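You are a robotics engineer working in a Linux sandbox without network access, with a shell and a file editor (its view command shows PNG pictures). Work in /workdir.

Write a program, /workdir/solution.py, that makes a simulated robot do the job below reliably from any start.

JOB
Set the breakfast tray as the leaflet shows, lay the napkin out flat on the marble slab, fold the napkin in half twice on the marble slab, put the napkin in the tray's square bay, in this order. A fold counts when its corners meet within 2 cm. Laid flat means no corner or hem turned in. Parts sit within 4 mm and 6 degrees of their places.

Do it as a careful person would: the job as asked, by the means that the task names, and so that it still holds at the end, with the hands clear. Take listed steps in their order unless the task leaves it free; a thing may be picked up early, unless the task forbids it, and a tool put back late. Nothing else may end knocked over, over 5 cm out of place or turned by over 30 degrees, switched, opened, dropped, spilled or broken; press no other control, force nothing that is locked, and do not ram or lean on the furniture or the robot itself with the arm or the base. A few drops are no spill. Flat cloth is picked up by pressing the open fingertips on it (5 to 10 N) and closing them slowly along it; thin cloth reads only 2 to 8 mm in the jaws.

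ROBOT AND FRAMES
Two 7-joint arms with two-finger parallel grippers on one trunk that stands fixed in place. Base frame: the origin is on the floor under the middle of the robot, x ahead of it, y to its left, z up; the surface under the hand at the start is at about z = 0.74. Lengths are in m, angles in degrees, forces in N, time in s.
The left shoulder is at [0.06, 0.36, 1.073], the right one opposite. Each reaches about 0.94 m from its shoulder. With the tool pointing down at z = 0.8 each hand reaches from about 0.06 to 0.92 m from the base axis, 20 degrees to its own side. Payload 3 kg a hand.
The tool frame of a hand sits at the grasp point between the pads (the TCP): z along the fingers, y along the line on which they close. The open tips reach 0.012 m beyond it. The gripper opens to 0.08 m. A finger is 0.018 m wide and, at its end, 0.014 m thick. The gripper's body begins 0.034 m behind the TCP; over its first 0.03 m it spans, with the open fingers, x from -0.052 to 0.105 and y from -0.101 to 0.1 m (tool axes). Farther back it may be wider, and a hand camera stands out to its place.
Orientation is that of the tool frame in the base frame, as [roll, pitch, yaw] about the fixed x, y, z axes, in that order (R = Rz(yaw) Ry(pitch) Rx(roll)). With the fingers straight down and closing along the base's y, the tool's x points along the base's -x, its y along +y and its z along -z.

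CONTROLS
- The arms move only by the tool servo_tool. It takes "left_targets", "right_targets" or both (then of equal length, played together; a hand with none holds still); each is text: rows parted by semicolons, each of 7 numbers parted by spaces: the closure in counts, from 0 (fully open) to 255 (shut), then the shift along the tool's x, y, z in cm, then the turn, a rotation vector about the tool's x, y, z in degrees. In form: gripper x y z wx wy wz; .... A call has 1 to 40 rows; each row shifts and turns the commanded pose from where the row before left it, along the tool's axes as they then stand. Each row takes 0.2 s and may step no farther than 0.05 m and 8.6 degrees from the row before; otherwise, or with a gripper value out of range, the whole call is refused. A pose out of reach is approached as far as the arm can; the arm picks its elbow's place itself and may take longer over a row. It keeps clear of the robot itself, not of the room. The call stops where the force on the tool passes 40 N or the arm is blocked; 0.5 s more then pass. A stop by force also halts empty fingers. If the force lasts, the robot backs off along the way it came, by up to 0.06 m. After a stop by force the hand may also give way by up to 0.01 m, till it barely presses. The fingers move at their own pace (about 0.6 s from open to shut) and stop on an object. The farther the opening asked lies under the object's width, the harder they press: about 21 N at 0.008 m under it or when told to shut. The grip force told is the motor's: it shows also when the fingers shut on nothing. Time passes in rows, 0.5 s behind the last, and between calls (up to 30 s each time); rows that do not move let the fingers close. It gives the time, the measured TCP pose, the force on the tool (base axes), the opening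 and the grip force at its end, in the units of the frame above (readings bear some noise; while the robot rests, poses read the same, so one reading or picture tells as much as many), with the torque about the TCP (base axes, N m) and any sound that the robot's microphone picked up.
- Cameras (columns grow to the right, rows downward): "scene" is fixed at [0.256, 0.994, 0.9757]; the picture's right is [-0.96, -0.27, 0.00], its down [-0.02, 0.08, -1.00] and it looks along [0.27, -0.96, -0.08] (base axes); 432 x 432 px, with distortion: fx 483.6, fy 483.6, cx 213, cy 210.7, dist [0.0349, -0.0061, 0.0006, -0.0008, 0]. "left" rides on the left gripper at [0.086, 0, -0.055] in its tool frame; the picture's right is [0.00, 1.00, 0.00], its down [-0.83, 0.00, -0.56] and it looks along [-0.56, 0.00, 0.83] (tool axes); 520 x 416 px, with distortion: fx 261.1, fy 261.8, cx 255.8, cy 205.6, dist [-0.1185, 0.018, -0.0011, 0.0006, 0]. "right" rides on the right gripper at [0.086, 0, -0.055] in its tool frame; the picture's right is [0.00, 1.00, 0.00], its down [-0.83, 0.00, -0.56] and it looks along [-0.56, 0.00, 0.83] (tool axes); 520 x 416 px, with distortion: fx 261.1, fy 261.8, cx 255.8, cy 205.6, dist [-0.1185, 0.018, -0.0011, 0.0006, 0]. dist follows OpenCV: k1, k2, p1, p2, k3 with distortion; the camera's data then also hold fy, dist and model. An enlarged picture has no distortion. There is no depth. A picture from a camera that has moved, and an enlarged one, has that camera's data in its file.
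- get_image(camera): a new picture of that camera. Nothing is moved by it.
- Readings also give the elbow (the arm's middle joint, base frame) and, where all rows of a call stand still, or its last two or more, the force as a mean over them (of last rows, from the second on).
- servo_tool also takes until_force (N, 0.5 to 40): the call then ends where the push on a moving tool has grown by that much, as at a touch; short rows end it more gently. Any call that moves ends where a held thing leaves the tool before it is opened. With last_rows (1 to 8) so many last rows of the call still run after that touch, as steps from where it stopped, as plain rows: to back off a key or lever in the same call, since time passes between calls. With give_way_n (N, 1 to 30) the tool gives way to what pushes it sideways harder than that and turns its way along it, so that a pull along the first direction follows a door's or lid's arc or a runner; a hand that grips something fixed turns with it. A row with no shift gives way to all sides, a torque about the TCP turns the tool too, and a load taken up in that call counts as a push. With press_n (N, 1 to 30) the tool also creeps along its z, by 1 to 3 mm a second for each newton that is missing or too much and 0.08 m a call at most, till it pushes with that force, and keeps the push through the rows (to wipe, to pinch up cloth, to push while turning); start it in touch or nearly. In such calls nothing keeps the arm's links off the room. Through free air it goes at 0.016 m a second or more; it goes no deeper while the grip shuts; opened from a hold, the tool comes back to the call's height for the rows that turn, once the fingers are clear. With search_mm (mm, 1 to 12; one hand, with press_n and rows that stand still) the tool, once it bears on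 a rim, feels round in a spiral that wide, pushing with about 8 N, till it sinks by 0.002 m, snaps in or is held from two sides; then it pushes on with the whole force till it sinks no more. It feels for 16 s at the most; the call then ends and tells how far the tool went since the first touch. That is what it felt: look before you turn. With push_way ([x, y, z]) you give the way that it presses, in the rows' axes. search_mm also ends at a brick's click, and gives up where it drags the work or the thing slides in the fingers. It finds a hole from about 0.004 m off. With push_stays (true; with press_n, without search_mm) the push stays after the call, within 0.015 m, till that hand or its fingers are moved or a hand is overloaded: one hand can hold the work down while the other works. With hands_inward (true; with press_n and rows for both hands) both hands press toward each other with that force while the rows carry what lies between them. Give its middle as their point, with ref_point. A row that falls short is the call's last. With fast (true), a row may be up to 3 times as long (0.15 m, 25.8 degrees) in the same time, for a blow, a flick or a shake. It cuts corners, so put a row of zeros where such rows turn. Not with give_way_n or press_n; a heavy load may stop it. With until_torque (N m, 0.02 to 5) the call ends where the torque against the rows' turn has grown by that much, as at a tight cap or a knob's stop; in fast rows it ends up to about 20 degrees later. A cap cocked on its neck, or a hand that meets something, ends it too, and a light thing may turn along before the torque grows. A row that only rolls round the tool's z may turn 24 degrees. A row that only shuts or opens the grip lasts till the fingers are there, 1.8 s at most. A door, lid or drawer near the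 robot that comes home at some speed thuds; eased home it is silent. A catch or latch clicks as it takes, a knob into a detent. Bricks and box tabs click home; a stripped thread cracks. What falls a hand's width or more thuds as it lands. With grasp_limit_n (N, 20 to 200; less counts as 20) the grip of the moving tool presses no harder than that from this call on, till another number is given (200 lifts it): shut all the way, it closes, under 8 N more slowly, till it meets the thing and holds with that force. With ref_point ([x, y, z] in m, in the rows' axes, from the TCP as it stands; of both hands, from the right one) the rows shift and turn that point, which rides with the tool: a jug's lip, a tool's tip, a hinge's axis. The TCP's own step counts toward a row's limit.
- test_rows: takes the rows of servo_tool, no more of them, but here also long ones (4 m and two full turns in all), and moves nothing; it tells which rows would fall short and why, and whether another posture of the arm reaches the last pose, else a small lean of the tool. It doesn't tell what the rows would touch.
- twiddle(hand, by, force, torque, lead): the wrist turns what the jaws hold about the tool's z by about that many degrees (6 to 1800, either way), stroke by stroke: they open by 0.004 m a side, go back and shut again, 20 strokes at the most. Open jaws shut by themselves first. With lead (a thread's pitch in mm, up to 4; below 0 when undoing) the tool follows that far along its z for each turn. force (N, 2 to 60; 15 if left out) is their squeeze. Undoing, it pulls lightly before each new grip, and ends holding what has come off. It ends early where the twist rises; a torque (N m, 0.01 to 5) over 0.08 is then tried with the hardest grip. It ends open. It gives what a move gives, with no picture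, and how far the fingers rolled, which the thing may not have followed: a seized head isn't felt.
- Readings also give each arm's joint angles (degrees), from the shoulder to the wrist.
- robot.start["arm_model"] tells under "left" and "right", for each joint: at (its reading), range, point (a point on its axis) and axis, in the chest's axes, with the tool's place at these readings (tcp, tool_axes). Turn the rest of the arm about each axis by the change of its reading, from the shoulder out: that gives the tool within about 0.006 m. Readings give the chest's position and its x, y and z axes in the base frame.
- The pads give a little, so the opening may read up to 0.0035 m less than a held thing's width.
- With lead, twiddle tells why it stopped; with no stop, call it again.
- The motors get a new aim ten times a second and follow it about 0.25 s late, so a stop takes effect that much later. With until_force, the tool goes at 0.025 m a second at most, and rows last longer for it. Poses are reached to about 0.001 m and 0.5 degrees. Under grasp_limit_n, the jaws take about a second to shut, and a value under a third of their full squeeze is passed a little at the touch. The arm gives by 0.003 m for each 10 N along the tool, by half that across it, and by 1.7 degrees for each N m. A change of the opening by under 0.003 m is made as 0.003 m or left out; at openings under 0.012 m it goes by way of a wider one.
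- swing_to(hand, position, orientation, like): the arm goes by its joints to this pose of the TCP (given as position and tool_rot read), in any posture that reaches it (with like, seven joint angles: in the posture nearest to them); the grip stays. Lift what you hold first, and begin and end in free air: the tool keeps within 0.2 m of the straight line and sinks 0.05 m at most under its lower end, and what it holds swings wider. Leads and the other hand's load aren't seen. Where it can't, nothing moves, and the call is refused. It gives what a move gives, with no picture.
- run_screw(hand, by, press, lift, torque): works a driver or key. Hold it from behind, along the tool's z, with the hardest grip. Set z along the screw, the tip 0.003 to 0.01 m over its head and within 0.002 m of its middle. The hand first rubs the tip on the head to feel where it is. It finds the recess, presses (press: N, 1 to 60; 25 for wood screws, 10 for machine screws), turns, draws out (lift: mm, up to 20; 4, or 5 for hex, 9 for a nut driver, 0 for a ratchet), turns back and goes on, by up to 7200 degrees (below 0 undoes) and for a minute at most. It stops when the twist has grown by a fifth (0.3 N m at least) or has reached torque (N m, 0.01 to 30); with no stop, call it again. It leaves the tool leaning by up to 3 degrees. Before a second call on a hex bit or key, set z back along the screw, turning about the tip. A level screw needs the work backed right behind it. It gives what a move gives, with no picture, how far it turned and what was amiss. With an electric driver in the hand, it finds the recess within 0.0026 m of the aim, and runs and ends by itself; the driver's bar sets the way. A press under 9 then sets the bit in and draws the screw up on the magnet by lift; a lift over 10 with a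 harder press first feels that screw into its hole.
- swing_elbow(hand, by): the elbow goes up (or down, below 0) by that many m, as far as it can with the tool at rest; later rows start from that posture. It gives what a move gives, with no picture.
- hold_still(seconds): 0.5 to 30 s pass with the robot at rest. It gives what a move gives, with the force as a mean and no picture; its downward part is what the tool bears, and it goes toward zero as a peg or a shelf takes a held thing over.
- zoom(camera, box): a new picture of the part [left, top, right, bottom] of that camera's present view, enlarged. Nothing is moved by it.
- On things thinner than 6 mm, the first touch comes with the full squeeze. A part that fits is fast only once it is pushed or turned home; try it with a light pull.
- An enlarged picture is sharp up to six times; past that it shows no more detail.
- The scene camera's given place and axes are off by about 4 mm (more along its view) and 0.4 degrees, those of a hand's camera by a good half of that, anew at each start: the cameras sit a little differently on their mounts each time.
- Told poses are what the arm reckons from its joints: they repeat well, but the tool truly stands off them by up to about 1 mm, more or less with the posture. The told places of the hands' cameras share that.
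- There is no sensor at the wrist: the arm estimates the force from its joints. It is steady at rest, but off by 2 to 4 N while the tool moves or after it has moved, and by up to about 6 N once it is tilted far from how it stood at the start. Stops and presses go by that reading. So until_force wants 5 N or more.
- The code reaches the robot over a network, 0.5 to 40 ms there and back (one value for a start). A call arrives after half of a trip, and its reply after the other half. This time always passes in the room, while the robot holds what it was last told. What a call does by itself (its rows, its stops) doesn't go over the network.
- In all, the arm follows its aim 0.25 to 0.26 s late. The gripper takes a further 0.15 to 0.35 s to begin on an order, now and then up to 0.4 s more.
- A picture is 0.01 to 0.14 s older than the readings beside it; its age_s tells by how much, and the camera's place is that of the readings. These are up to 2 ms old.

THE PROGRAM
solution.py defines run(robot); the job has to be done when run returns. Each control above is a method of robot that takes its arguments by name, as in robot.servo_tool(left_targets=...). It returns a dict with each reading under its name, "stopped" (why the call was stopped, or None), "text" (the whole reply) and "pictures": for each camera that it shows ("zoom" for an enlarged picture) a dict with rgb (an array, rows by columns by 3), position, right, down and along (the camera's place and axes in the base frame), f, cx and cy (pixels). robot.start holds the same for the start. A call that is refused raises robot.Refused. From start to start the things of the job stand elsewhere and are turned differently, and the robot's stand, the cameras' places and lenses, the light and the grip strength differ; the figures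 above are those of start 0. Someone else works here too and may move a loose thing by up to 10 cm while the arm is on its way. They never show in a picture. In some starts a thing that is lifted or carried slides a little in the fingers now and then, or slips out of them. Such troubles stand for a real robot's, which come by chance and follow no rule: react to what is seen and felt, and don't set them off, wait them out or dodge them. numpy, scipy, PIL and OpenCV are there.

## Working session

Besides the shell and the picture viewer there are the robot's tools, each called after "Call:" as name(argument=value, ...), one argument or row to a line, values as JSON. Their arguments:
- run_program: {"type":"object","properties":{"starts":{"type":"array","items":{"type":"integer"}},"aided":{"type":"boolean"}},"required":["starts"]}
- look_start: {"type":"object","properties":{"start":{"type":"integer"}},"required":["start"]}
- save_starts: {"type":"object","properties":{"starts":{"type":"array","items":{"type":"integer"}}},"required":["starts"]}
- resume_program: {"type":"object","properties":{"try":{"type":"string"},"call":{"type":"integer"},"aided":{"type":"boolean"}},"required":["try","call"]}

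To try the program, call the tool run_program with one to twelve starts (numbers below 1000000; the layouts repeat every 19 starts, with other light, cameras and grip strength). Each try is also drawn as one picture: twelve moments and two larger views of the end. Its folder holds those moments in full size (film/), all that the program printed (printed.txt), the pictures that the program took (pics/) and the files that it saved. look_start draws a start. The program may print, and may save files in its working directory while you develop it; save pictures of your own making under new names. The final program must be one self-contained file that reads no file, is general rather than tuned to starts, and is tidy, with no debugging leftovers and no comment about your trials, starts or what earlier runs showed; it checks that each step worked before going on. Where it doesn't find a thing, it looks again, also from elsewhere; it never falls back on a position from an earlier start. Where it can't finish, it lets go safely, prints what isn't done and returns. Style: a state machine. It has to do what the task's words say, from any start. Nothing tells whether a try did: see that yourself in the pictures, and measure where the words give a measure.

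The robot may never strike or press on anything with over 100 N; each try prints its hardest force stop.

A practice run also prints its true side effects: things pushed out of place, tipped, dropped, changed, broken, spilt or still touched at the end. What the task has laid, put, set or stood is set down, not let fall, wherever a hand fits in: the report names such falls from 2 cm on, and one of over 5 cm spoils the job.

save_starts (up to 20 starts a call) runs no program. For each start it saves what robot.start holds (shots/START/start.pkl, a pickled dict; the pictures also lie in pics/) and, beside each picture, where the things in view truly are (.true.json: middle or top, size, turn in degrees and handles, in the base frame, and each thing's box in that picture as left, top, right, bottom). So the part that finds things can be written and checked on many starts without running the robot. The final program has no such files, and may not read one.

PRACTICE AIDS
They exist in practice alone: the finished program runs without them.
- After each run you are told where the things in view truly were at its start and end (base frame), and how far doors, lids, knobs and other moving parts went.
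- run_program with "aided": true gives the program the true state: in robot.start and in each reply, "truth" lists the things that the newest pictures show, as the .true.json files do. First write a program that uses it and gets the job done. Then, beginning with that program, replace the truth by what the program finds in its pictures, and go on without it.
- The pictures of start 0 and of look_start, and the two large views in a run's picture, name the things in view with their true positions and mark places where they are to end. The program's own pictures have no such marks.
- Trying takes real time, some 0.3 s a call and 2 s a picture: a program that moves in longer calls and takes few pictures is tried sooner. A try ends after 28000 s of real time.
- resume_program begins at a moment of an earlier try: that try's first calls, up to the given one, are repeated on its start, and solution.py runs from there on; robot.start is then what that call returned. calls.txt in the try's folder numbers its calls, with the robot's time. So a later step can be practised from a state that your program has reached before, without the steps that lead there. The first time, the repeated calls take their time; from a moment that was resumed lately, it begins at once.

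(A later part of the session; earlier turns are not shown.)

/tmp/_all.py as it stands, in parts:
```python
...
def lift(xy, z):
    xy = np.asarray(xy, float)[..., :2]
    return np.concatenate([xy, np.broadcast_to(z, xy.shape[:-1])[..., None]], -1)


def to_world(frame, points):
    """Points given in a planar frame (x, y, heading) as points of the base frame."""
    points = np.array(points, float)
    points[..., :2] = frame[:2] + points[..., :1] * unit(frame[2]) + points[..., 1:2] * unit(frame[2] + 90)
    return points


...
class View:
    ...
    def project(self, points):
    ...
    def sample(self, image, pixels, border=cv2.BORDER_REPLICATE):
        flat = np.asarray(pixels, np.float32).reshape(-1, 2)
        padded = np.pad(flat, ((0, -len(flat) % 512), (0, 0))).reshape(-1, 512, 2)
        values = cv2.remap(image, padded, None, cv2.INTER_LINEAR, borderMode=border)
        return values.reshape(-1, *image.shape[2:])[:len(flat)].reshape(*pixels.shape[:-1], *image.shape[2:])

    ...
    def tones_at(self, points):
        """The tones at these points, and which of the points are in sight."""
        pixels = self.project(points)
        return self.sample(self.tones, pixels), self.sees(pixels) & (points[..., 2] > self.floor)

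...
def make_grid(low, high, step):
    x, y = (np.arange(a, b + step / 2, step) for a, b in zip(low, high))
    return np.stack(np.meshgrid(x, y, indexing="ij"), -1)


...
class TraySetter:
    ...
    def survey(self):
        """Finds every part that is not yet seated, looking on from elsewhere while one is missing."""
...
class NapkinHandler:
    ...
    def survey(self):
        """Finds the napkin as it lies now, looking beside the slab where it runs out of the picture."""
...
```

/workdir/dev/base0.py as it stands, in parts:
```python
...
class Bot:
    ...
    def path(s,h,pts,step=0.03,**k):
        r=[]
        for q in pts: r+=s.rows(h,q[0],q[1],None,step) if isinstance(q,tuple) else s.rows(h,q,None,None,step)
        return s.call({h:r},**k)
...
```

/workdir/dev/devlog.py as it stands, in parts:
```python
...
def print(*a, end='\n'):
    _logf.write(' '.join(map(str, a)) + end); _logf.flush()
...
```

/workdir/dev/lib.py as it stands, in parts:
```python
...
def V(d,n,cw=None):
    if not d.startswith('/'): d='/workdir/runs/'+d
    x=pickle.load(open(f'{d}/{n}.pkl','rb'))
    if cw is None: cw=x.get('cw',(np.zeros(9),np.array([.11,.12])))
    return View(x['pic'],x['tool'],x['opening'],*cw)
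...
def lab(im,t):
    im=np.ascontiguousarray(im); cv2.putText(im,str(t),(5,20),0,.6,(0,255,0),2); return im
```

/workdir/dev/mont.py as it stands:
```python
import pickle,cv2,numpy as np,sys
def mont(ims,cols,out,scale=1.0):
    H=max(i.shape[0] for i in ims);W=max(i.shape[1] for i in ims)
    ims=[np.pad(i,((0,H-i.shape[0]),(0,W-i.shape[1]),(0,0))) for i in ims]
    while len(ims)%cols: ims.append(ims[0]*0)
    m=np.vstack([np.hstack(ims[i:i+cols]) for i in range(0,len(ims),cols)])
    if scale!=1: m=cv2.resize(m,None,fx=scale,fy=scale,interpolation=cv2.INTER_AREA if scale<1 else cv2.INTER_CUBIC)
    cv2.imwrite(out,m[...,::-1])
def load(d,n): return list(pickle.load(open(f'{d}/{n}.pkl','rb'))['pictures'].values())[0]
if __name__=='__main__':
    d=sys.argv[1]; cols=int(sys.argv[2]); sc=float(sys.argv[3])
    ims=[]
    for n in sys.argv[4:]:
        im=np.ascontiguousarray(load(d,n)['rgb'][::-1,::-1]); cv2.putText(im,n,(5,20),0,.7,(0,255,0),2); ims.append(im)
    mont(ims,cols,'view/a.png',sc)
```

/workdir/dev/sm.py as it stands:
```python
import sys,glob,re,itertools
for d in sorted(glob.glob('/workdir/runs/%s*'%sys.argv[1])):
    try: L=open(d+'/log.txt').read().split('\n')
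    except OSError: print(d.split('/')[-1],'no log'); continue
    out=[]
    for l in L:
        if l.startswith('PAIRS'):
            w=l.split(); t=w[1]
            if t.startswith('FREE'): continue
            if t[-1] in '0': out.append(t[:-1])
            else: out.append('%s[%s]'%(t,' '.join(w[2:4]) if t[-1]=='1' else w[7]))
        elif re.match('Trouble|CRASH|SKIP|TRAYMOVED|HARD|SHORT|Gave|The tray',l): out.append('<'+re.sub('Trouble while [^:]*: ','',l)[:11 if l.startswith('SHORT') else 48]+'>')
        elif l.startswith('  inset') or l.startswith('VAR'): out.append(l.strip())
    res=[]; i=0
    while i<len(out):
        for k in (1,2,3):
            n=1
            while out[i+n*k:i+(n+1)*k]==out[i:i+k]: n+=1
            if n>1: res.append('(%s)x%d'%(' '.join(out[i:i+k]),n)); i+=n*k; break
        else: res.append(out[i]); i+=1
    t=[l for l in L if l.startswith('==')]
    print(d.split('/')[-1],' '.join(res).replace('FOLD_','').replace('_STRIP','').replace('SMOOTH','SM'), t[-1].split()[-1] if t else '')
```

```bash
cd /workdir; cat dev/lib.py dev/clib.py dev/h.py dev/ed.py; python3 dev/sm.py 043; python3 dev/sm.py 042
```

```text
import sys,pickle,glob,os,json,time
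import numpy as np, cv2
sys.path.insert(0,'/workdir/dev')
from mont import mont
np.set_printoptions(precision=4, suppress=True, linewidth=200)
def source(upto='9'):
    g={}
    src='\n\n'.join(open(f).read() for f in sorted(glob.glob('/workdir/src/*.py')) if os.path.basename(f)<upto+'~')
    open('/tmp/_all.py','w').write(src)
    exec(compile(src,'/tmp/_all.py','exec'),g)
    return g
G=source()
globals().update({k:v for k,v in G.items() if not k.startswith('__')})
def V(d,n,cw=None):
    if not d.startswith('/'): d='/workdir/runs/'+d
    x=pickle.load(open(f'{d}/{n}.pkl','rb'))
    if cw is None: cw=x.get('cw',(np.zeros(9),np.array([.11,.12])))
    return View(x['pic'],x['tool'],x['opening'],*cw)
NM={'blue coffee beaker':'beaker','small honey pot':'honey pot','yellow egg cup':'egg cup','boiled egg':'egg','salt shaker':'salt shaker','pepper shaker':'pepper shaker','green butter pot':'butter pot','wooden egg rest':'egg rest'}
def up(im): return np.ascontiguousarray(im[::-1,::-1])
def lab(im,t):
    im=np.ascontiguousarray(im); cv2.putText(im,str(t),(5,20),0,.6,(0,255,0),2); return im
import sys; sys.path.insert(0,'/workdir/dev')
from lib import *
def P(f,white=(.11,.12)):
    pic=json.load(open(f+'.json')); pic['rgb']=cv2.imread(f+'.png')[...,::-1]
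    return View(pic,pose((0,0),3,0),.08,np.zeros(9),np.array(white))
def plan(v,c,half=.27,res=.0012,corners=(),pts=(),z=.742,txt=''):
    g=make_grid(np.array(c[:2])-half,np.array(c[:2])+half,res)[::-1,::-1]
    im=np.ascontiguousarray(v.sample(v.rgb,v.project(lift(g,z))))
    px=lambda p:(int(round((g[0,0,1]-p[1])/res)),int(round((g[0,0,0]-p[0])/res)))
    for k in corners:
        a,b,d=to_world(k.frame,[[.05,0],[0,0],[0,.05]])
        col=(0,255,0) if k.score>.7 else (0,128,255)
        cv2.line(im,px(a),px(b),col,1);cv2.line(im,px(b),px(d),col,1); cv2.putText(im,'%d%d %.2f'%(*k.kind,k.score),px(b),0,.45,col,1)
    for p in pts: cv2.circle(im,px(p),3,(255,255,0),1)
    return lab(im,txt)
BASES = [{'name': '015_start5', 'slab': [0.6447, -0.062, 0.0], 'tray': [0.6367, -0.4055, 0.0], 'leaflet': [0.8147, -0.0407, -0.0096], 'left': [[0.0004, 0.0001, -0.0032, 0.002, 0.0022, 0.0043, -0.0004, -0.0004, 0.0], [0.1075, 0.095]], 'right': [[0.001, 0.0009, -0.0024, 0.0001, 0.0019, -0.0075, -0.0011, -0.0008, -0.0003], [0.0904, 0.1111]], 'cam': [-1.0323, -2.5075, 2.0927]}, {'name': '015_start6', 'slab': [0.6393, -0.0107, 0.3005], 'tray': [0.634, -0.3578, 0.6011], 'leaflet': [0.8322, 0.049, -0.0697], 'left': [[0.0002, -0.0018, -0.0056, -0.0007, -0.001, 0.003, -0.0002, 0.0006, 0.0002], [0.0896, 0.1131]], 'right': [[-0.002, 0.0021, 0.0028, -0.0064, 0.0036, 0.0028, -0.0002, 0.0012, -0.0002], [0.1704, 0.1563]], 'cam': [0.1967, 0.7942, 2.0574]}, {'name': '016_start14', 'slab': [0.5451, -0.0648, 0.0], 'tray': [0.5363, -0.408, 0.0], 'leaflet': [0.7175, 0.0196, 5.0152], 'left': [[0.0004, -0.0003, -0.0035, 0.0012, 0.0034, 0.0122, 0.0, 0.0007, 0.0002], [0.1252, 0.1542]], 'right': [[0.0015, 0.0002, -0.0014, 0.0001, 0.0036, -0.0068, 0.0, 0.0013, -0.0003], [0.1298, 0.1588]], 'cam': [0.1689, 0.9631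, 1.2353]}, {'name': '015_start4', 'slab': [0.5468, 0.0888, 0.3005], 'tray': [0.5413, -0.2584, 0.3005], 'leaflet': [0.6927, 0.0952, -1.4449], 'left': [[0.001, 0.0003, -0.002, 0.0023, 0.0022, -0.0084, -0.0003, -0.0004, -0.0001], [0.1063, 0.1405]], 'right': [[0.0004, -0.0018, 0.0012, 0.0001, -0.0019, -0.001, -0.0007, -0.0004, -0.0003], [0.1014, 0.1329]], 'cam': [-0.0067, 1.087, 1.5154]}, {'name': '015_start12', 'slab': [0.6412, -0.0604, 0.3005], 'tray': [0.6334, -0.4024, 0.0], 'leaflet': [0.8163, -0.0551, -4.5944], 'left': [[0.0021, 0.0007, -0.0009, 0.0023, 0.0018, 0.0025, 0.0004, -0.0005, 0.0001], [0.1192, 0.1276]], 'right': [[0.001, 0.0017, -0.0029, -0.0043, 0.0027, -0.0033, 0.0006, -0.0012, -0.0001], [0.1388, 0.1407]], 'cam': [0.0118, 0.71, 2.2512]}, {'name': '015_start13', 'slab': [0.5451, -0.0577, 0.0], 'tray': [0.538, -0.404, 0.3005], 'leaflet': [0.7167, -0.0489, 0.0], 'left': [[0.0008, -0.0016, 0.0031, -0.0012, -0.0003, -0.0011, -0.0003, -0.0003, -0.0], [0.1196, 0.1339]], 'right': [[-0.001, -0.0002, 0.0023, 0.002, -0.001, -0.005, -0.0011, -0.0004, -0.0002], [0.1362, 0.119]], 'cam': [-1.0906, -2.4385, 2.2146]}]
def harness(robot):
    if 'left_position' not in robot.start or 'left_joint angles' not in robot.start:
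        robot.start = robot.hold_still(seconds=0.5)
    cell = Cell(robot); a, r = cell.arms, cell.room
    for h in HANDS:
        if a.reading[h + '_gripper_force'] > 5: a.closure[h] = 255
    _SC['p'] = p = robot.get_image(camera='scene')['pictures']['scene']
    e = min(BASES, key=lambda e: norm(np.subtract(e['cam'], p['position'])))
    r.slab, r.tray, r.leaflet = (np.array(e[k]) for k in ('slab', 'tray', 'leaflet')); _SC['S'] = r.slab
    for h in HANDS: a.correction[h], a.white[h] = map(np.array, e[h])
    for n, (x, y, _) in WELLS.items(): r.parts[n] = (lift(to_world(r.tray, [x, y]), TRAY_FLOOR), UP)
    r.chart(); print('BASE', e['name'], r.slab, r.leaflet)
    return cell, NapkinHandler(cell)
def sub(f,a,b,n=1):
    f='/workdir/src/'+f
    s=open(f).read(); assert a in s,(f,a); open(f,'w').write(s.replace(a,b,n))
def between(f,a,b,new):
    f='/workdir/src/'+f
    s=open(f).read(); i=s.index(a); j=s.index(b,i) if b else len(s); open(f,'w').write(s[:i]+new+s[j:])
043_start190 (SPREAD)x5 (<the napkin is nowhere to be seen.>)x13 <Gave up: time> 702.5
043_start192 <SHORT left > <the left hand was stopped on its way (fell short> <SHORT left > <the napkin was not carried (fell short).> (<SHORT left >)x2 SPREAD (<the napkin is nowhere to be seen.>)x15 <Gave up letting go of the napkin. Not done: seat> 684.4
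043_start193 SPREAD SM ONCE1[14/14 23/14] SM1[13/12 17/8] TURN1[11/9 17/7] TWICE2[26/21] SM2[21/16] LINE_UP2[20/15] pinched[27/23] STOW2[25/21] <The tray is set, and the napkin lies folded in i> 444.0
043_start194 SPREAD SM ONCE1[13/8 20/14] SM1[22/21 24/22] TURN1[22/21 24/21] TWICE2[232/232] SM2[237/236] <a corner of the napkin was not caught.> <SHORT left > (SPREAD)x4 SM <Gave up: time> 706.0
043_start195 <SHORT left > <the left hand was stopped on its way (fell short> (SPREAD SM)x2 (SPREAD)x2 SM SPREAD SM ONCE1[15/14 15/4] SM1[13/6 18/18] TURN1[12/2 19/19] <Gave up: time> 712.7
043_start196 SPREAD SM ONCE1[3/3 17/16] SM1[4/4 12/11] TURN1[4/4 12/10] TWICE2[19/19] SM2[20/20] LINE_UP2[21/21] pinched[23/23] STOW2[26/24] <The tray is set, and the napkin lies folded in i> 456.8
043_start197 SPREAD SM ONCE1[15/15 17/8] SM1[11/2 17/17] TURN1[11/2 17/17] TWICE2[40/39] SM2[38/37] LINE_UP2[37/36] pinched[31/30] STOW2[27/27] <The tray is set, and the napkin lies folded in i> 457.9
043_start198 <SHORT left > <the napkin was not carried (fell short).> (<SHORT left >)x2 SPREAD <SHORT left > <the left hand was stopped on its way (fell short> (SPREAD)x2 SM SPREAD SM ONCE1[9/8 9/9] SM1[9/8 11/10] TURN1[8/8 12/11] TWICE2[21/19] SM2[22/21] <Gave up: time> 708.4
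043_start201 (SPREAD)x6 SM SPREAD SM ONCE1[10/8 19/12] SM1[13/11 18/12] TURN1[13/11 18/11] <SHORT left > <the napkin was not carried (fell short).> <Gave up: time> 718.8
043_start204 SPREAD SM ONCE1[16/11 18/9] SM1[11/4 15/11] TURN1[11/4 14/9] TWICE2[20/19] SM2[21/21] LINE_UP2[21/21] pinched[13/13] STOW2[10/9] <The tray is set, and the napkin lies folded in i> 453.9
043_start205 <SHORT left > (SPREAD)x2 SM <HARD 239.7 {'press_n': 7} stopped in row 6 (left> ONCE1[6/5 14/14] SM1[6/5 16/15] TURN1[6/6 15/15] TWICE2[20/19] SM2[18/17] LINE_UP2[18/18] pinched[18/17] STOW2[18/17] <The tray is set, and the napkin lies folded in i> 478.5
043_start206 SPREAD SM ONCE1[7/4 23/15] SM1[9/6 18/8] TURN1[9/5 18/8] TWICE2[24/24] SM2[24/24] LINE_UP2[24/23] pinched[17/17] STOW2[13/13] (<no hand can get at the napkin.>)x11 <Gave up: time> 717.2
042_start190 <a corner of the napkin was not caught.> (SPREAD)x2 <no second corner of the napkin shows.> (SPREAD)x3 <the left hand cannot get at the napkin.> (<a corner of the napkin was not caught.>)x4 <Gave up laying the napkin flat. Not done: lay th> 984.3
042_start191 <SHORT right> <a corner of the napkin was not caught.> (SPREAD SM)x2 ONCE1[6/5 7/7] SM1[8/7 8/8] TURN1[7/7 8/7] TWICE2[18/17] SM2[15/13] LINE_UP2[14/13] inset 0.004 pinched[14/13] STOW2[11/9] <The tray is set, and the napkin lies folded in i> 950.4
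042_start192 <the right hand was stopped on its way (stopped i> <the butter pot is nowhere to be seen.> <SKIP butter pot> <no second corner of the napkin shows.> <a corner of the napkin was not caught.> (SPREAD)x2 (<the right hand cannot get at the napkin.>)x8 <Gave up laying the napkin flat. Not done: seat t> 773.2
042_start193 <the left hand has no way on with the pepper shak> (<no second corner of the napkin shows.>)x2 (<a corner of the napkin was not caught.>)x2 (SPREAD)x2 (<a corner of the napkin was not caught.>)x6 <Gave up laying the napkin flat. Not done: lay th> 997.5
042_start194 <a corner of the napkin was not caught.> <the napkin was not carried (stopped in row 6 (le> (<the right hand cannot get at the napkin.>)x10 <Gave up laying the napkin flat. Not done: lay th> 872.7
042_start199 <SHORT left > SPREAD SM ONCE1[1/1 12/10] SM1[3/2 11/9] TURN1[3/2 11/9] TWICE2[19/19] SM2[15/15] (<SHORT right> <something is in the way of the fingers.>)x8 <Gave up bringing the napkin to the tray. Not don> 931.1
042_start200 <the right hand was stopped on its way (stopped i> <the beaker is nowhere to be seen.> <SKIP beaker> <a corner of the napkin was not caught.> (<no second corner of the napkin shows.>)x2 (<a corner of the napkin was not caught.>)x9 <Gave up laying the napkin flat. Not done: seat t> 953.4
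042_start201 <the pepper shaker is nowhere to be seen.> (<SHORT left > <the napkin was not carried (fell short).>)x17 <SHORT left > <Gave up letting go of the napkin. Not done: lay > 614.7
042_start202 SPREAD <there is no room to smooth the napkin's corner.> ONCE1[5/3 15/9] SM1[4/3 14/6] TURN1[4/3 13/6] TWICE2[26/25] SM2[30/29] LINE_UP2[28/28] inset 0.0 <the folded napkin was not caught.> SPREAD <SHORT left > <the napkin was not carried (fell short).> (<a corner of the napkin was not caught.>)x9 <Gave up laying the napkin flat. Not done: lay th> 1083.2
042_start203 <no second corner of the napkin shows.> <the right hand was stopped on its way (stopped i> <SHORT left > <the napkin was not carried (fell short).> (<a corner of the napkin was not caught.>)x2 <the left hand cannot get at the napkin.> <no second corner of the napkin shows.> (SPREAD)x2 SM ONCE1[25/18 36/33] SM1[14/10 32/32] TURN1[13/8 29/29] <SHORT left > TWICE2[44/42] SM2[51/51] <no second corner of the napkin shows.> SPREAD <no second corner of the napkin shows.> <a corner of the napkin was not caught.> <Gave up laying the napkin flat. Not done: lay th> 1485.1
042_start207 <the egg is not where it was.> <the egg is nowhere to be seen.> <SKIP egg> <no second corner of the napkin shows.> SPREAD <the left hand cannot get at the napkin.> <no second corner of the napkin shows.> (<a corner of the napkin was not caught.>)x8 <Gave up laying the napkin flat. Not done: seat t> 735.7
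042_start208 <no second corner of the napkin shows.> <SHORT left > <the left hand was stopped on its way (fell short> (<a corner of the napkin was not caught.>)x10 <Gave up laying the napkin flat. Not done: lay th> 965.6
```

```bash
cd /workdir; cat > dev/vec.py <<'EOF'
import sys,glob,re,numpy as np
np.set_printoptions(precision=0,suppress=True,linewidth=200)
# corner offsets (mm) in the base frame: fold 1: top minus bottom for left and right; fold 2: each corner minus the lowest
for pat in sys.argv[1:]:
  for d in sorted(glob.glob('/workdir/runs/%s*'%pat)):
    try: L=open(d+'/log.txt').read().split('\n')
    except OSError: continue
    near=None
    for l in L:
        m=re.match(r'NAP (\S+) (\[\[.*\]\])',l)
        if not m: continue
        t=m[1]; T=np.array(eval(m[2]))*1000; T[:,2]-=740
        f=lambda v:'(%3.0f %3.0f %3.0f)'%tuple(v)
        if t in('SMOOTH0','SPREAD0'):
            o=np.argsort(T[:,0]); nl,nr=sorted(o[:2],key=lambda i:-T[i,1]); fl,fr=sorted(o[2:],key=lambda i:-T[i,1]); z0=T[[nl,nr,fl,fr],2]
        if t in('FOLD_ONCE1','SMOOTH1'):
            print(d[-8:].replace('start',''),t[:6],'L',f(T[nl]-T[fl]),'R',f(T[nr]-T[fr]),'z',T[[nl,nr,fl,fr],2],'flat z',z0 if t[0]=='F' else '')
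        if t in('FOLD_TWICE2','SMOOTH2','STOW2'):
            print(d[-8:].replace('start',''),t[:6],'   nr',f(T[nr]-T[fr]),'nl',f(T[nl]-T[fr]),'fl',f(T[fl]-T[fr]))
EOF
python3 dev/vec.py 043 042; head -30 dev/x_hem.py dev/x_iron.py dev/x_dress.py | cut -c1-200
```

```text
193 FOLD_O L (  5 -13   2) R (-12   8  18) z [ 7. 19.  5.  1.] flat z [ 1.  1. 10.  3.]
193 SMOOTH L (  7 -10   4) R ( -7   4  15) z [ 7. 16.  3.  1.] flat z 
193 FOLD_T    nr (  0  -2  10) nl ( 12  -8   7) fl (  2 -21  16)
193 SMOOTH    nr (  0  -2   7) nl ( 12  -8   6) fl (  8 -14  13)
193 STOW2    nr (  3  -1  11) nl ( 14   9   7) fl ( 20  -5  14)
194 FOLD_O L ( 11  -8  14) R ( -5   6  11) z [15. 23.  1. 12.] flat z [ 1.  1.  8. 12.]
194 SMOOTH L ( 21  -5  11) R ( 12  17   6) z [12. 16.  1. 10.] flat z 
194 FOLD_T    nr (-10  24   0) nl ( -5  20  -3) fl (-168 -145  10)
194 SMOOTH    nr (-10  26   1) nl ( -3  23  -1) fl (-167 -147  14)
195 FOLD_O L (  2  -3  15) R ( 12   8   2) z [16. 10.  1.  8.] flat z [ 1.  1. 10. 14.]
195 SMOOTH L (  6   0  12) R ( 17   7   0) z [13.  6.  1.  6.] flat z 
196 FOLD_O L ( -2   2  -1) R (-13  10   5) z [ 7. 11.  8.  6.] flat z [ 1.  1. 11.  6.]
196 SMOOTH L ( -3   3  -1) R ( -7   8   6) z [ 5. 11.  6.  5.] flat z 
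196 FOLD_T    nr ( -3  -2   0) nl ( 14   1  -3) fl ( -3   9   2)
196 SMOOTH    nr ( -3  -1   0) nl ( 14  10  -2) fl ( -1  16   1)
196 STOW2    nr (  1  -4   3) nl (-10  13  11) fl (-14 -11   3)
197 FOLD_O L ( 11 -10  -1) R ( -7   3  15) z [ 8. 16.  9.  1.] flat z [ 1.  1. 11.  1.]
197 SMOOTH L ( 15  -8  -3) R ( -2  -1  11) z [ 3. 12.  6.  1.] flat z 
197 FOLD_T    nr (  3   0   8) nl ( 26 -11   2) fl (  5 -39   8)
197 SMOOTH    nr (  3   0   6) nl ( 27 -10   1) fl (  7 -36   8)
197 STOW2    nr ( -1   0   5) nl (  4  14   4) fl ( 24  -4   9)
198 FOLD_O L (  6   6   2) R ( -8   4  -3) z [9. 6. 7. 9.] flat z [11. 10.  9. 10.]
198 SMOOTH L (  6   6   2) R ( -9   5  -5) z [ 9.  5.  7. 10.] flat z 
198 FOLD_T    nr (-12 -10  -4) nl (  7  -8   5) fl ( -7  -8   4)
198 SMOOTH    nr (-12 -10  -4) nl (  9  -6   1) fl ( -4   2   2)
201 FOLD_O L (  7 -10  15) R (  4   7   6) z [20. 15.  5.  9.] flat z [ 1.  1.  4. 12.]
201 SMOOTH L ( 11  -5  14) R (  8   8   7) z [17. 14.  3.  7.] flat z 
204 FOLD_O L (  6  -9  12) R ( -6   7  15) z [18. 17.  6.  2.] flat z [ 1.  1. 10.  1.]
204 SMOOTH L (  8  -7  11) R ( -2   3  10) z [16. 12.  5.  2.] flat z 
204 FOLD_T    nr ( -1   1   1) nl ( 19   0   0) fl (  9 -15   9)
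204 SMOOTH    nr (  0   1   0) nl ( 21  -1   0) fl ( 15  -8   6)
204 STOW2    nr ( -1  -1   0) nl ( -6   5   2) fl ( -1  -3   6)
205 FOLD_O L (  2  -5   2) R ( 12   7  -4) z [ 5.  8.  3. 12.] flat z [ 7.  7.  7. 13.]
205 SMOOTH L (  2  -5   2) R ( 13   8  -3) z [5. 4. 3. 7.] flat z 
205 FOLD_T    nr ( -8  11  -2) nl ( -1   9   5) fl ( -1  -7   4)
205 SMOOTH    nr ( -8  11   0) nl (  3  17   4) fl (  4   1   5)
205 STOW2    nr (-12  -5   0) nl (-16   5   6) fl (-10  -4   7)
206 FOLD_O L (  3  -3   6) R ( -7  13  17) z [10. 19.  4.  2.] flat z [3. 1. 6. 4.]
206 SMOOTH L (  6   0   7) R ( -1   8  16) z [ 8. 17.  1.  1.] flat z 
206 FOLD_T    nr ( -2   3   6) nl ( 21  -3   2) fl ( 12  -8  14)
206 SMOOTH    nr ( -2   3   3) nl ( 21  -2   0) fl ( 16  -3   9)
206 STOW2    nr ( -3  -3   4) nl ( -3  10   5) fl ( -1   1  12)
191 FOLD_O L ( -2  -5   3) R (  4   6   0) z [ 4. 11.  1. 11.] flat z [ 7.  1.  1. 12.]
191 SMOOTH L ( -3  -7   1) R (  5   5   3) z [ 2. 12.  1.  9.] flat z 
191 FOLD_T    nr ( -3   4   1) nl (  2  -7   8) fl ( -4 -13   8)
191 SMOOTH    nr ( -3   4   1) nl (  7  -4   4) fl (  3  -8   8)
191 STOW2    nr ( -4  -2   1) nl (  2   3   5) fl (  5   1   7)
199 FOLD_O L ( -1   0   1) R ( -5   9   6) z [12. 17. 11. 11.] flat z [ 1.  1. 13. 16.]
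199 SMOOTH L ( -1   2   2) R ( -3   9   6) z [10. 16.  8. 10.] flat z 
199 FOLD_T    nr ( -3   2   2) nl ( 10   3  -2) fl ( -1 -12   2)
199 SMOOTH    nr ( -3   2   0) nl ( 12   5  -2) fl (  3   3   1)
202 FOLD_O L (  3   1   4) R ( -6   7  12) z [14. 14. 10.  2.] flat z [ 1.  1. 10.  8.]
202 SMOOTH L (  3  -1   3) R ( -5   4  12) z [10. 14.  7.  2.] flat z 
202 FOLD_T    nr ( -1  -1   8) nl ( 18  -6   0) fl ( -7 -11   5)
202 SMOOTH    nr (  0  -1   5) nl ( 23  -6   0) fl ( -6 -11   5)
203 FOLD_O L (-26 -21  12) R ( 14  11  17) z [19. 25.  7.  8.] flat z [ 1. 24.  7.  8.]
203 SMOOTH L (  1 -10  10) R ( 28  15  -5) z [15.  1.  5.  6.] flat z 
203 FOLD_T    nr ( -8  32   0) nl ( 33  21   1) fl ( -3  -1  13)
203 SMOOTH    nr ( -6  31  -1) nl ( 44  23  -1) fl (  1   0   8)
==> dev/x_hem.py <==
def tfold(n, near, far, insets, leans, zend, tag):
    a, cell, robot, room = n.arms, n.cell, n.arms.robot, n.room
    H = .031
    def geo(T):
        N = {h: np.mean(T[near[h], :2], 0) if near[h] else None for h in HANDS}; F = {h: np.mean(T[far[h], :2], 0) if far[h] else None for h in HANDS}
        if N['right'] is None:
            w = unit(bearing(F['left'] - N['left']) + 90); N['right'] = N['left'] - .157 * w; F['right'] = F['left'] - .157 * w
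        return N, F
    LEAN = {}
    for h in HANDS:
        N, F = geo(snap(robot, 'pre')); yaw = bearing(N['left'] - N['right']) - 90; u, w = unit(yaw), unit(yaw + 90)
        LEAN[h] = np.append(np.zeros(4), pose((0, 0), 0, 0, 0, leans[h] * SIDE[h] * w)[4:])
        p = pose(N[h] + .012 * u - SIDE[h] * insets[h] * w, TOUCH, yaw - 90 * SIDE[h]) + LEAN[h]
        a.set_opening(h, JAWS); print(cell.travel(h, at_height(p, HOVER)))
        if not n.pinch({h: p}):
            a.set_opening(h, JAWS); a.move(h, at_height(p, HOVER), settle=2)
            N, F = geo(snap(robot, 'again')); n.pinch({h: pose(N[h] + .012 * u - SIDE[h] * insets[h] * w, TOUCH, yaw - 90 * SIDE[h]) + LEAN[h]})
    snap(robot, 'held')
    span = norm((a.aim['left'] - a.aim['right'])[:2]); c = (a.aim['left'][:2] + a.aim['right'][:2]) / 2
    def both(c, z, yaw): n.carry({h: [pose(c + SIDE[h] * unit(yaw + 90) * span / 2, TABLE + z, yaw - 90 * SIDE[h]) + LEAN[h]] for h in HANDS}, step=.015, settle=1)
    both(c - .01 * u, .08, 0); both(room.on_slab(-.17, .03), .15, 0); T = snap(robot, 'up')
    N, F = geo(T)
    if not far['right']: F['right'] = F['left'] - [0, .157]
    yaw = bearing(F['left'] - F['right']) - 90; u, w = unit(yaw), unit(yaw + 90)
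    goal = F['left'] - (insets['left'] + span / 2) * w - H * u
    for k, (back, z) in enumerate(((.095, .13), (.05, .095), (.02, .06), (0.005, .035), (0, zend))):
        both(goal - back * u, z, yaw)
    snap(robot, 'end')
    for h in HANDS: a.set_opening(h, .03)
    a.move_both({h: [a.aim[h]] for h in HANDS}, settle=3)

==> dev/x_iron.py <==
def run(robot):
    cell, n = harness(robot); a, room = cell.arms, cell.room
    hand = 'left'; cell.park('right')
    def report(tag):
        a.move(hand, at_height(a.aim[hand], TOUCH + .06), step=.02)
        r = robot.zoom(camera=hand, box=[130, 104, 390, 312]); cv2.imwrite(f's{next(_SEQ):02d}_{tag}.png', r['pictures']['zoom']['rgb'][::-1, ::-1, ::-1])
        T = truth(robot, hand); print('NAP', tag, T[2:].tolist(), 'hems', norm(T[:, :2] - np.roll(T, 1, 0)[:, :2])); return T
    def down(p):
        a.move(hand, at_height(p, TOUCH + .06), at_height(p, TOUCH + .02), settle=1)
        a.move(hand, at_height(p, TOUCH - 0.008), step=0.004, until_force=5)
    a.set_opening(hand, 0)
    cell.travel(hand, pose(room.on_slab(.1, .16), TOUCH + .06, 0, -15))
    T = report('before')
    if room.slab[0] > .6:
        for k, (back, wait) in enumerate(((.018, .5), (.008, .5), (.018, 6))):
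            down(pose(T[3, :2] - back, 0, 0, -15)); robot.hold_still(seconds=wait); T = report(f'pat{k}')
        a.set_opening(hand, 0); down(pose(T[3, :2] - .03, 0, 0, -15))
        z = a.aim[hand][2]; a.move(hand, at_height(a.aim[hand], z + .0025)); a.move(hand, shifted(a.aim[hand], .02, .04), step=.006); T = report('skim')
    else:
        for k, (bx, by) in enumerate(((.012, .025), (.03, .025))):
            a.set_opening(hand, 0); down(pose(T[3, :2] - [bx, by], 0, 0, -15))
            a.grip(hand, 0, .02, .04, .06, .06, press_n=4); a.aim[hand] = a.measured(hand); T = report(f'part{k}')
        a.set_opening(hand, 0); down(pose(T[3, :2] - .012, 0, 0, -15)); robot.hold_still(seconds=.5); T = report('pat')
    cell.park('left'); n.corners(n.overview('right')); snap(robot, 'end')

==> dev/x_dress.py <==
def run(robot):
    cell, n = harness(robot); n.survey(); snap(robot, 'before')
    C = {h: n.flat_corner(True, h) for h in HANDS}
    for h in ('right', 'left'):
        cell.park(OTHER[h])
        for k in range(2 if h == 'left' else 1):
            n.smooth(h, C[h].frame, SECOND_HEM if h == 'left' else FIRST_HEM, 0) if 0 else n.smooth(h, C[h].frame, (0.01, 0.01, 90 if h == 'left' else 0), 0, (2, 0)[k])
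            v = n.arms.look(h); C[h] = fit_corner(v, C[h], .012, 6); note(v, [C[h]]); snap(robot, 'after')
```

```bash
cd /workdir; for d in runs/04[23]_* runs/01[56]_*; do echo -n "$(basename $d) "; grep -m1 '^slab' $d/log.txt | cut -c1-150; echo; done 2>/dev/null | grep slab | awk '{n=$1; sub(/.*start/,"",n); print n%19, $0}' | sort -n | awk '!s[$1]++' | cut -c1-160; cat dev/x_pinch.py | head -40; ls shots | head -30
```

```text
0 015_start0 slab [ 0.4944 -0.0577  0.3005] 0.2542453887833689 [ 0.4902 -0.4049  0.3606] 0.5408359338689229 [ 0.6447 -0.0514 -3.6328] 0.4566828237856857
1 042_start191 slab [ 0.5904 -0.0631  0.    ] 0.37100514149868113 [ 0.584  -0.4095  0.    ] 0.5597193416498443 [ 0.7211 -0.0648  1.6228] 0.4972262373092353
2 042_start192 slab [ 0.544  -0.0595  0.    ] 0.35730184214057203 [ 0.5351 -0.4016 -0.3005] 0.5416332889164089 [ 0.7288 -0.0575  1.0218] 0.474901443687703
3 042_start193 slab [ 0.5957 -0.0206  0.    ] 0.351259720287688 [ 0.5896 -0.3546 -0.3005] 0.5502908196949307 [ 0.7609 -0.0029 -0.9617] 0.41912198190325667
4 015_start4 slab [0.5468 0.0888 0.3005] 0.3673906589693249 [ 0.5413 -0.2584  0.3005] 0.6016014993752712 [ 0.6927  0.0952 -1.4449] 0.5665732166640856
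5 015_start5 slab [ 0.6447 -0.062   0.    ] 0.4090551401100724 [ 0.6367 -0.4055  0.    ] 0.5365360478877456 [ 0.8147 -0.0407 -0.0096] 0.512334125116129
6 015_start6 slab [ 0.6393 -0.0107  0.3005] 0.3500288948796982 [ 0.634  -0.3578  0.6011] 0.5086399260263481 [ 0.8322  0.049  -0.0697] 0.4874960694292315
7 043_start197 slab [ 0.5932 -0.0584  0.    ] 0.38122629096460736 [ 0.5845 -0.4016 -0.3005] 0.5416823952259427 [ 0.788  -0.0591 -0.0601] 0.5040909029643031
8 043_start198 slab [ 0.642  -0.0107  0.3005] 0.35149393228954406 [ 0.6367 -0.3563  0.3005] 0.5240047370055595 [0.832  0.0221 0.4929] 0.48610019728416526
9 042_start199 slab [ 0.4908 -0.0632  0.3005] 0.39228241513064843 [ 0.4846 -0.408   0.3005] 0.5617498816292898 [ 0.6631 -0.0721  3.8612] 0.49195665135697764
10 042_start200 slab [0.5932 0.0429 0.    ] 0.39493475984847515 [ 0.5843 -0.3011 -0.3005] 0.6528942440204851 [ 0.7828  0.0429 -0.7934] 0.5658604357423161
11 042_start201 slab [ 0.5424 -0.1103  0.    ] 0.37861181125252386 [ 0.5344 -0.456  -0.3005] 0.48987228993857584 [ 0.736  -0.0311 -0.8535] 0.5377233764400787
12 015_start12 slab [ 0.6412 -0.0604  0.3005] 0.38737020053647886 [ 0.6334 -0.4024  0.    ] 0.5014623471704084 [ 0.8163 -0.0551 -4.5944] 0.49208191794950884
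13 015_start13 slab [ 0.5451 -0.0577  0.    ] 0.31074829388656533 [ 0.538  -0.404   0.3005] 0.5128397059601926 [ 0.7167 -0.0489  0.    ] 0.45670943687612775
14 016_start14 slab [ 0.5451 -0.0648  0.    ] 0.36908600591297386 [ 0.5363 -0.408   0.    ] 0.5314208646099031 [0.7175 0.0196 5.0152] 0.5139342097637637
15 043_start205 slab [0.5443 0.0356 0.    ] 0.3715734932508309 [ 0.538 -0.31   0.   ] 0.6323910827702497 [0.7247 0.026  2.7071] 0.5392570032791467
16 043_start206 slab [0.5424 0.0383 0.    ] 0.34059916814064234 [ 0.5371 -0.3089  0.    ] 0.5601769155160753 [ 0.7211  0.1014 -3.1399] 0.5247877050739754
17 042_start207 slab [ 0.5932 -0.01    0.3005] 0.3241287312413453 [ 0.5878 -0.3556  0.3005] 0.5651180838579885 [ 0.7629 -0.0091  7.554 ] 0.44790715578013274
18 042_start208 slab [0.594  0.0373 0.3005] 0.31088659469730573 [ 0.5895 -0.3098  0.    ] 0.5399892802938719 [ 0.7351  0.0592 -3.1399] 0.4613837076176136
def run(robot):
    cell, n = harness(robot); a, room = cell.arms, cell.room
    home = room.on_slab(-.025, .02)
    VAR = [('d', .014, 0, .04, 0), ('h', .012, .007, .04, 0), ('d', .02, 0, .04, 0), ('h', .018, .009, .05, 0), ('d', .008, 0, .04, 0), ('h', .012, .004, .05, 0), ('d', .014, 0, .04, 1),
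           ('d', .018, 0, .05, 0), ('h', .008, .009, .04, 0), ('d', .018, 0, .05, 1), ('d', .014, 0, .04, -1), ('d', .026, 0, .05, 0)]
    hand = 'left' if room.slab[0] < .6 else 'right'; s = SIDE[hand]
    cell.park(OTHER[hand]); a.set_opening(hand, .04)
    cell.travel(hand, pose(home, TABLE + .12, -s * 90))
    for kind, d, v, w, roll in VAR:
        T = truth(robot, hand); m = T[:, :2].mean(0); i = 0 if s > 0 else 1
        c = Corner(np.array([*T[i, :2], bearing(T[i + 1, :2] - T[i, :2])]), None, 1)
        way = (d * .707, d * .707, 45) if kind == 'd' else ((v, d, 90) if s > 0 else (d, v, 0))
        yaw = -s * (135 if kind == 'd' else 90)
        a.set_opening(hand, w)
        p = pinch_pose(c.frame, way, yaw); p[4:] *= roll / 3
        a.move(hand, at_height(p, TOUCH + .04), at_height(p, TOUCH + .012), settle=2)
        a.move(hand, at_height(p, TOUCH - 0.008), step=0.004, until_force=5)
        a.grip(hand, w, w, 0.014, 0, press_n=7)
        z = a.measured(hand)[2]; a.aim[hand] = a.measured(hand); w0 = a.opening(hand)
        a.move(hand, at_height(p, TOUCH + 0.03), step=0.01, settle=1)
        t = truth(robot, hand)[i]; m = a.measured(hand); F = np.array([*m[:2], c.frame[2] + way[2]])
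        rel = to_frame(F, t - [0, 0, m[2] - TIP]) * 1000
        w1 = a.opening(hand)
        a.move(hand, at_height(p, TOUCH + .004), step=.01)
        a.set_opening(hand, .03); a.move(hand, a.aim[hand], settle=3)
        a.move(hand, at_height(a.aim[hand], TOUCH + .05), step=.02)
        T = truth(robot, hand); mid = T[:, :2].mean(0)
        print('VAR', hand, kind, d, v, w, roll, 'z %.4f w %.4f %.4f' % (z, w0, w1), 'tip', np.round(rel), 'after', np.round(to_frame(F, T[i] - [0, 0, TABLE]) * 1000), 'off', np.round((mid - home) * 1000), round(c.frame[2]))
        a.set_opening(hand, .07); q = pose(mid, TOUCH + .012, -s * 90)
        a.move(hand, at_height(q, TOUCH + .05), q, settle=1)
        a.move(hand, at_height(q, TOUCH - 0.008), step=0.004, until_force=5)
        turn = -wrap(c.frame[2], 90)
        a.move(hand, pose(home, a.aim[hand][2], -s * 90 + turn), step=.008, turn=2, press_n=4, settle=1); a.aim[hand] = a.measured(hand)
        a.move(hand, at_height(a.aim[hand], TOUCH + .05))
0
1
10
11
12
13
14
15
16
17
18
2
3
4
5
6
7
8
9
```

View /workdir/start0/pics/000_scene.png

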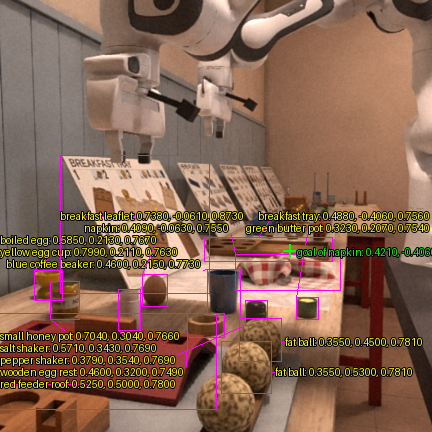

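```bash
cd /workdir; cat > dev/t_edge.py <<'EOF'
import sys; sys.path.insert(0,'/workdir/dev')
from clib import *
import re
ims=[]
for d in sorted(glob.glob('/workdir/runs/043_*'))[:12]:
    L=open(d+'/log.txt').read(); S=np.array([float(x) for x in re.search(r'slab \[([^\]]*)\]',L)[1].split()])
    f=sorted(glob.glob(d+'/v*survey.pkl'))[0]; v=V(d,os.path.basename(f)[:-4])
    g=make_grid((-.27,-.27),(-.17,.27),.0005)[::-1,::-1]
    im=np.ascontiguousarray(v.sample(v.rgb,v.project(lift(to_world(S,g),.74))))
    t=v.tones_at(lift(to_world(S,g),.74))[0]
    for sl in (slice(0,100),slice(980,1080)):
        p=np.median(t[:,sl,2],1); gr=np.abs(np.gradient(p)); i=np.argsort(-gr*(gr==ndimage.maximum_filter1d(gr,9)))[:3]
        print(d[-3:],S,np.round(g[i,0,0],4),np.round(gr[i],3),end=' | ')
    print()
    for x in (-.205,-.225): cv2.line(im,(0,int((-.17-x)/.0005)),(30,int((-.17-x)/.0005)),(0,255,0),1)
    ims.append(lab(im,d[-3:]))
mont(ims[:4],1,'/workdir/view/a.png')
EOF
python3 dev/t_edge.py
```

```text
190 [ 0.4971 -0.0604 -0.3005] [-0.2305 -0.177  -0.1805] [0.246 0.025 0.019] | 190 [ 0.4971 -0.0604 -0.3005] [-0.2245 -0.1805 -0.172 ] [0.05  0.032 0.032] | 
192 [ 0.5433 -0.0587  0.    ] [-0.223  -0.175  -0.1895] [0.13  0.014 0.012] | 192 [ 0.5433 -0.0587  0.    ] [-0.224  -0.1805 -0.1715] [0.046 0.04  0.033] | 
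193 [ 0.5957 -0.0206  0.    ] [-0.2265 -0.1985 -0.2025] [0.139 0.017 0.016] | 193 [ 0.5957 -0.0206  0.    ] [-0.178  -0.2225 -0.17  ] [0.132 0.061 0.037] | 
194 [0.5397 0.0856 0.    ] [-0.22   -0.1735 -0.187 ] [0.156 0.016 0.015] | 194 [0.5397 0.0856 0.    ] [-0.172  -0.2175 -0.1945] [0.069 0.041 0.017] | 
195 [ 0.6491 -0.0604  0.    ] [-0.2285 -0.2225 -0.193 ] [0.131 0.083 0.062] | 195 [ 0.6491 -0.0604  0.    ] [-0.226  -0.1815 -0.1755] [0.066 0.054 0.032] | 
196 [ 0.6403 -0.0148  0.    ] [-0.2215 -0.194  -0.231 ] [0.249 0.016 0.016] | 196 [ 0.6403 -0.0148  0.    ] [-0.1765 -0.219  -0.186 ] [0.075 0.047 0.019] | 
197 [ 0.5932 -0.0584  0.    ] [-0.2225 -0.2005 -0.1955] [0.196 0.018 0.015] | 197 [ 0.5932 -0.0584  0.    ] [-0.2225 -0.178  -0.172 ] [0.057 0.048 0.038] | 
198 [ 0.642  -0.0107  0.3005] [-0.2235 -0.2005 -0.196 ] [0.202 0.022 0.02 ] | 198 [ 0.642  -0.0107  0.3005] [-0.2215 -0.1745 -0.1865] [0.071 0.038 0.028] | 
201 [ 0.5424 -0.1111 -0.3005] [-0.2265 -0.239  -0.1735] [0.131 0.023 0.014] | 201 [ 0.5424 -0.1111 -0.3005] [-0.219  -0.1835 -0.1715] [0.094 0.021 0.019] | 
204 [ 0.546  -0.0595  0.    ] [-0.2255 -0.188  -0.1985] [0.168 0.017 0.016] | 204 [ 0.546  -0.0595  0.    ] [-0.222  -0.178  -0.1715] [0.059 0.045 0.031] | 
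205 [0.5443 0.0356 0.    ] [-0.224 -0.171 -0.176] [0.145 0.021 0.017] | 205 [0.5443 0.0356 0.    ] [-0.179 -0.223 -0.173] [0.14  0.049 0.043] | 
206 [0.5424 0.0383 0.    ] [-0.2235 -0.197  -0.1905] [0.13  0.014 0.014] | 206 [0.5424 0.0383 0.    ] [-0.1775 -0.17   -0.22  ] [0.081 0.034 0.023] | 
```

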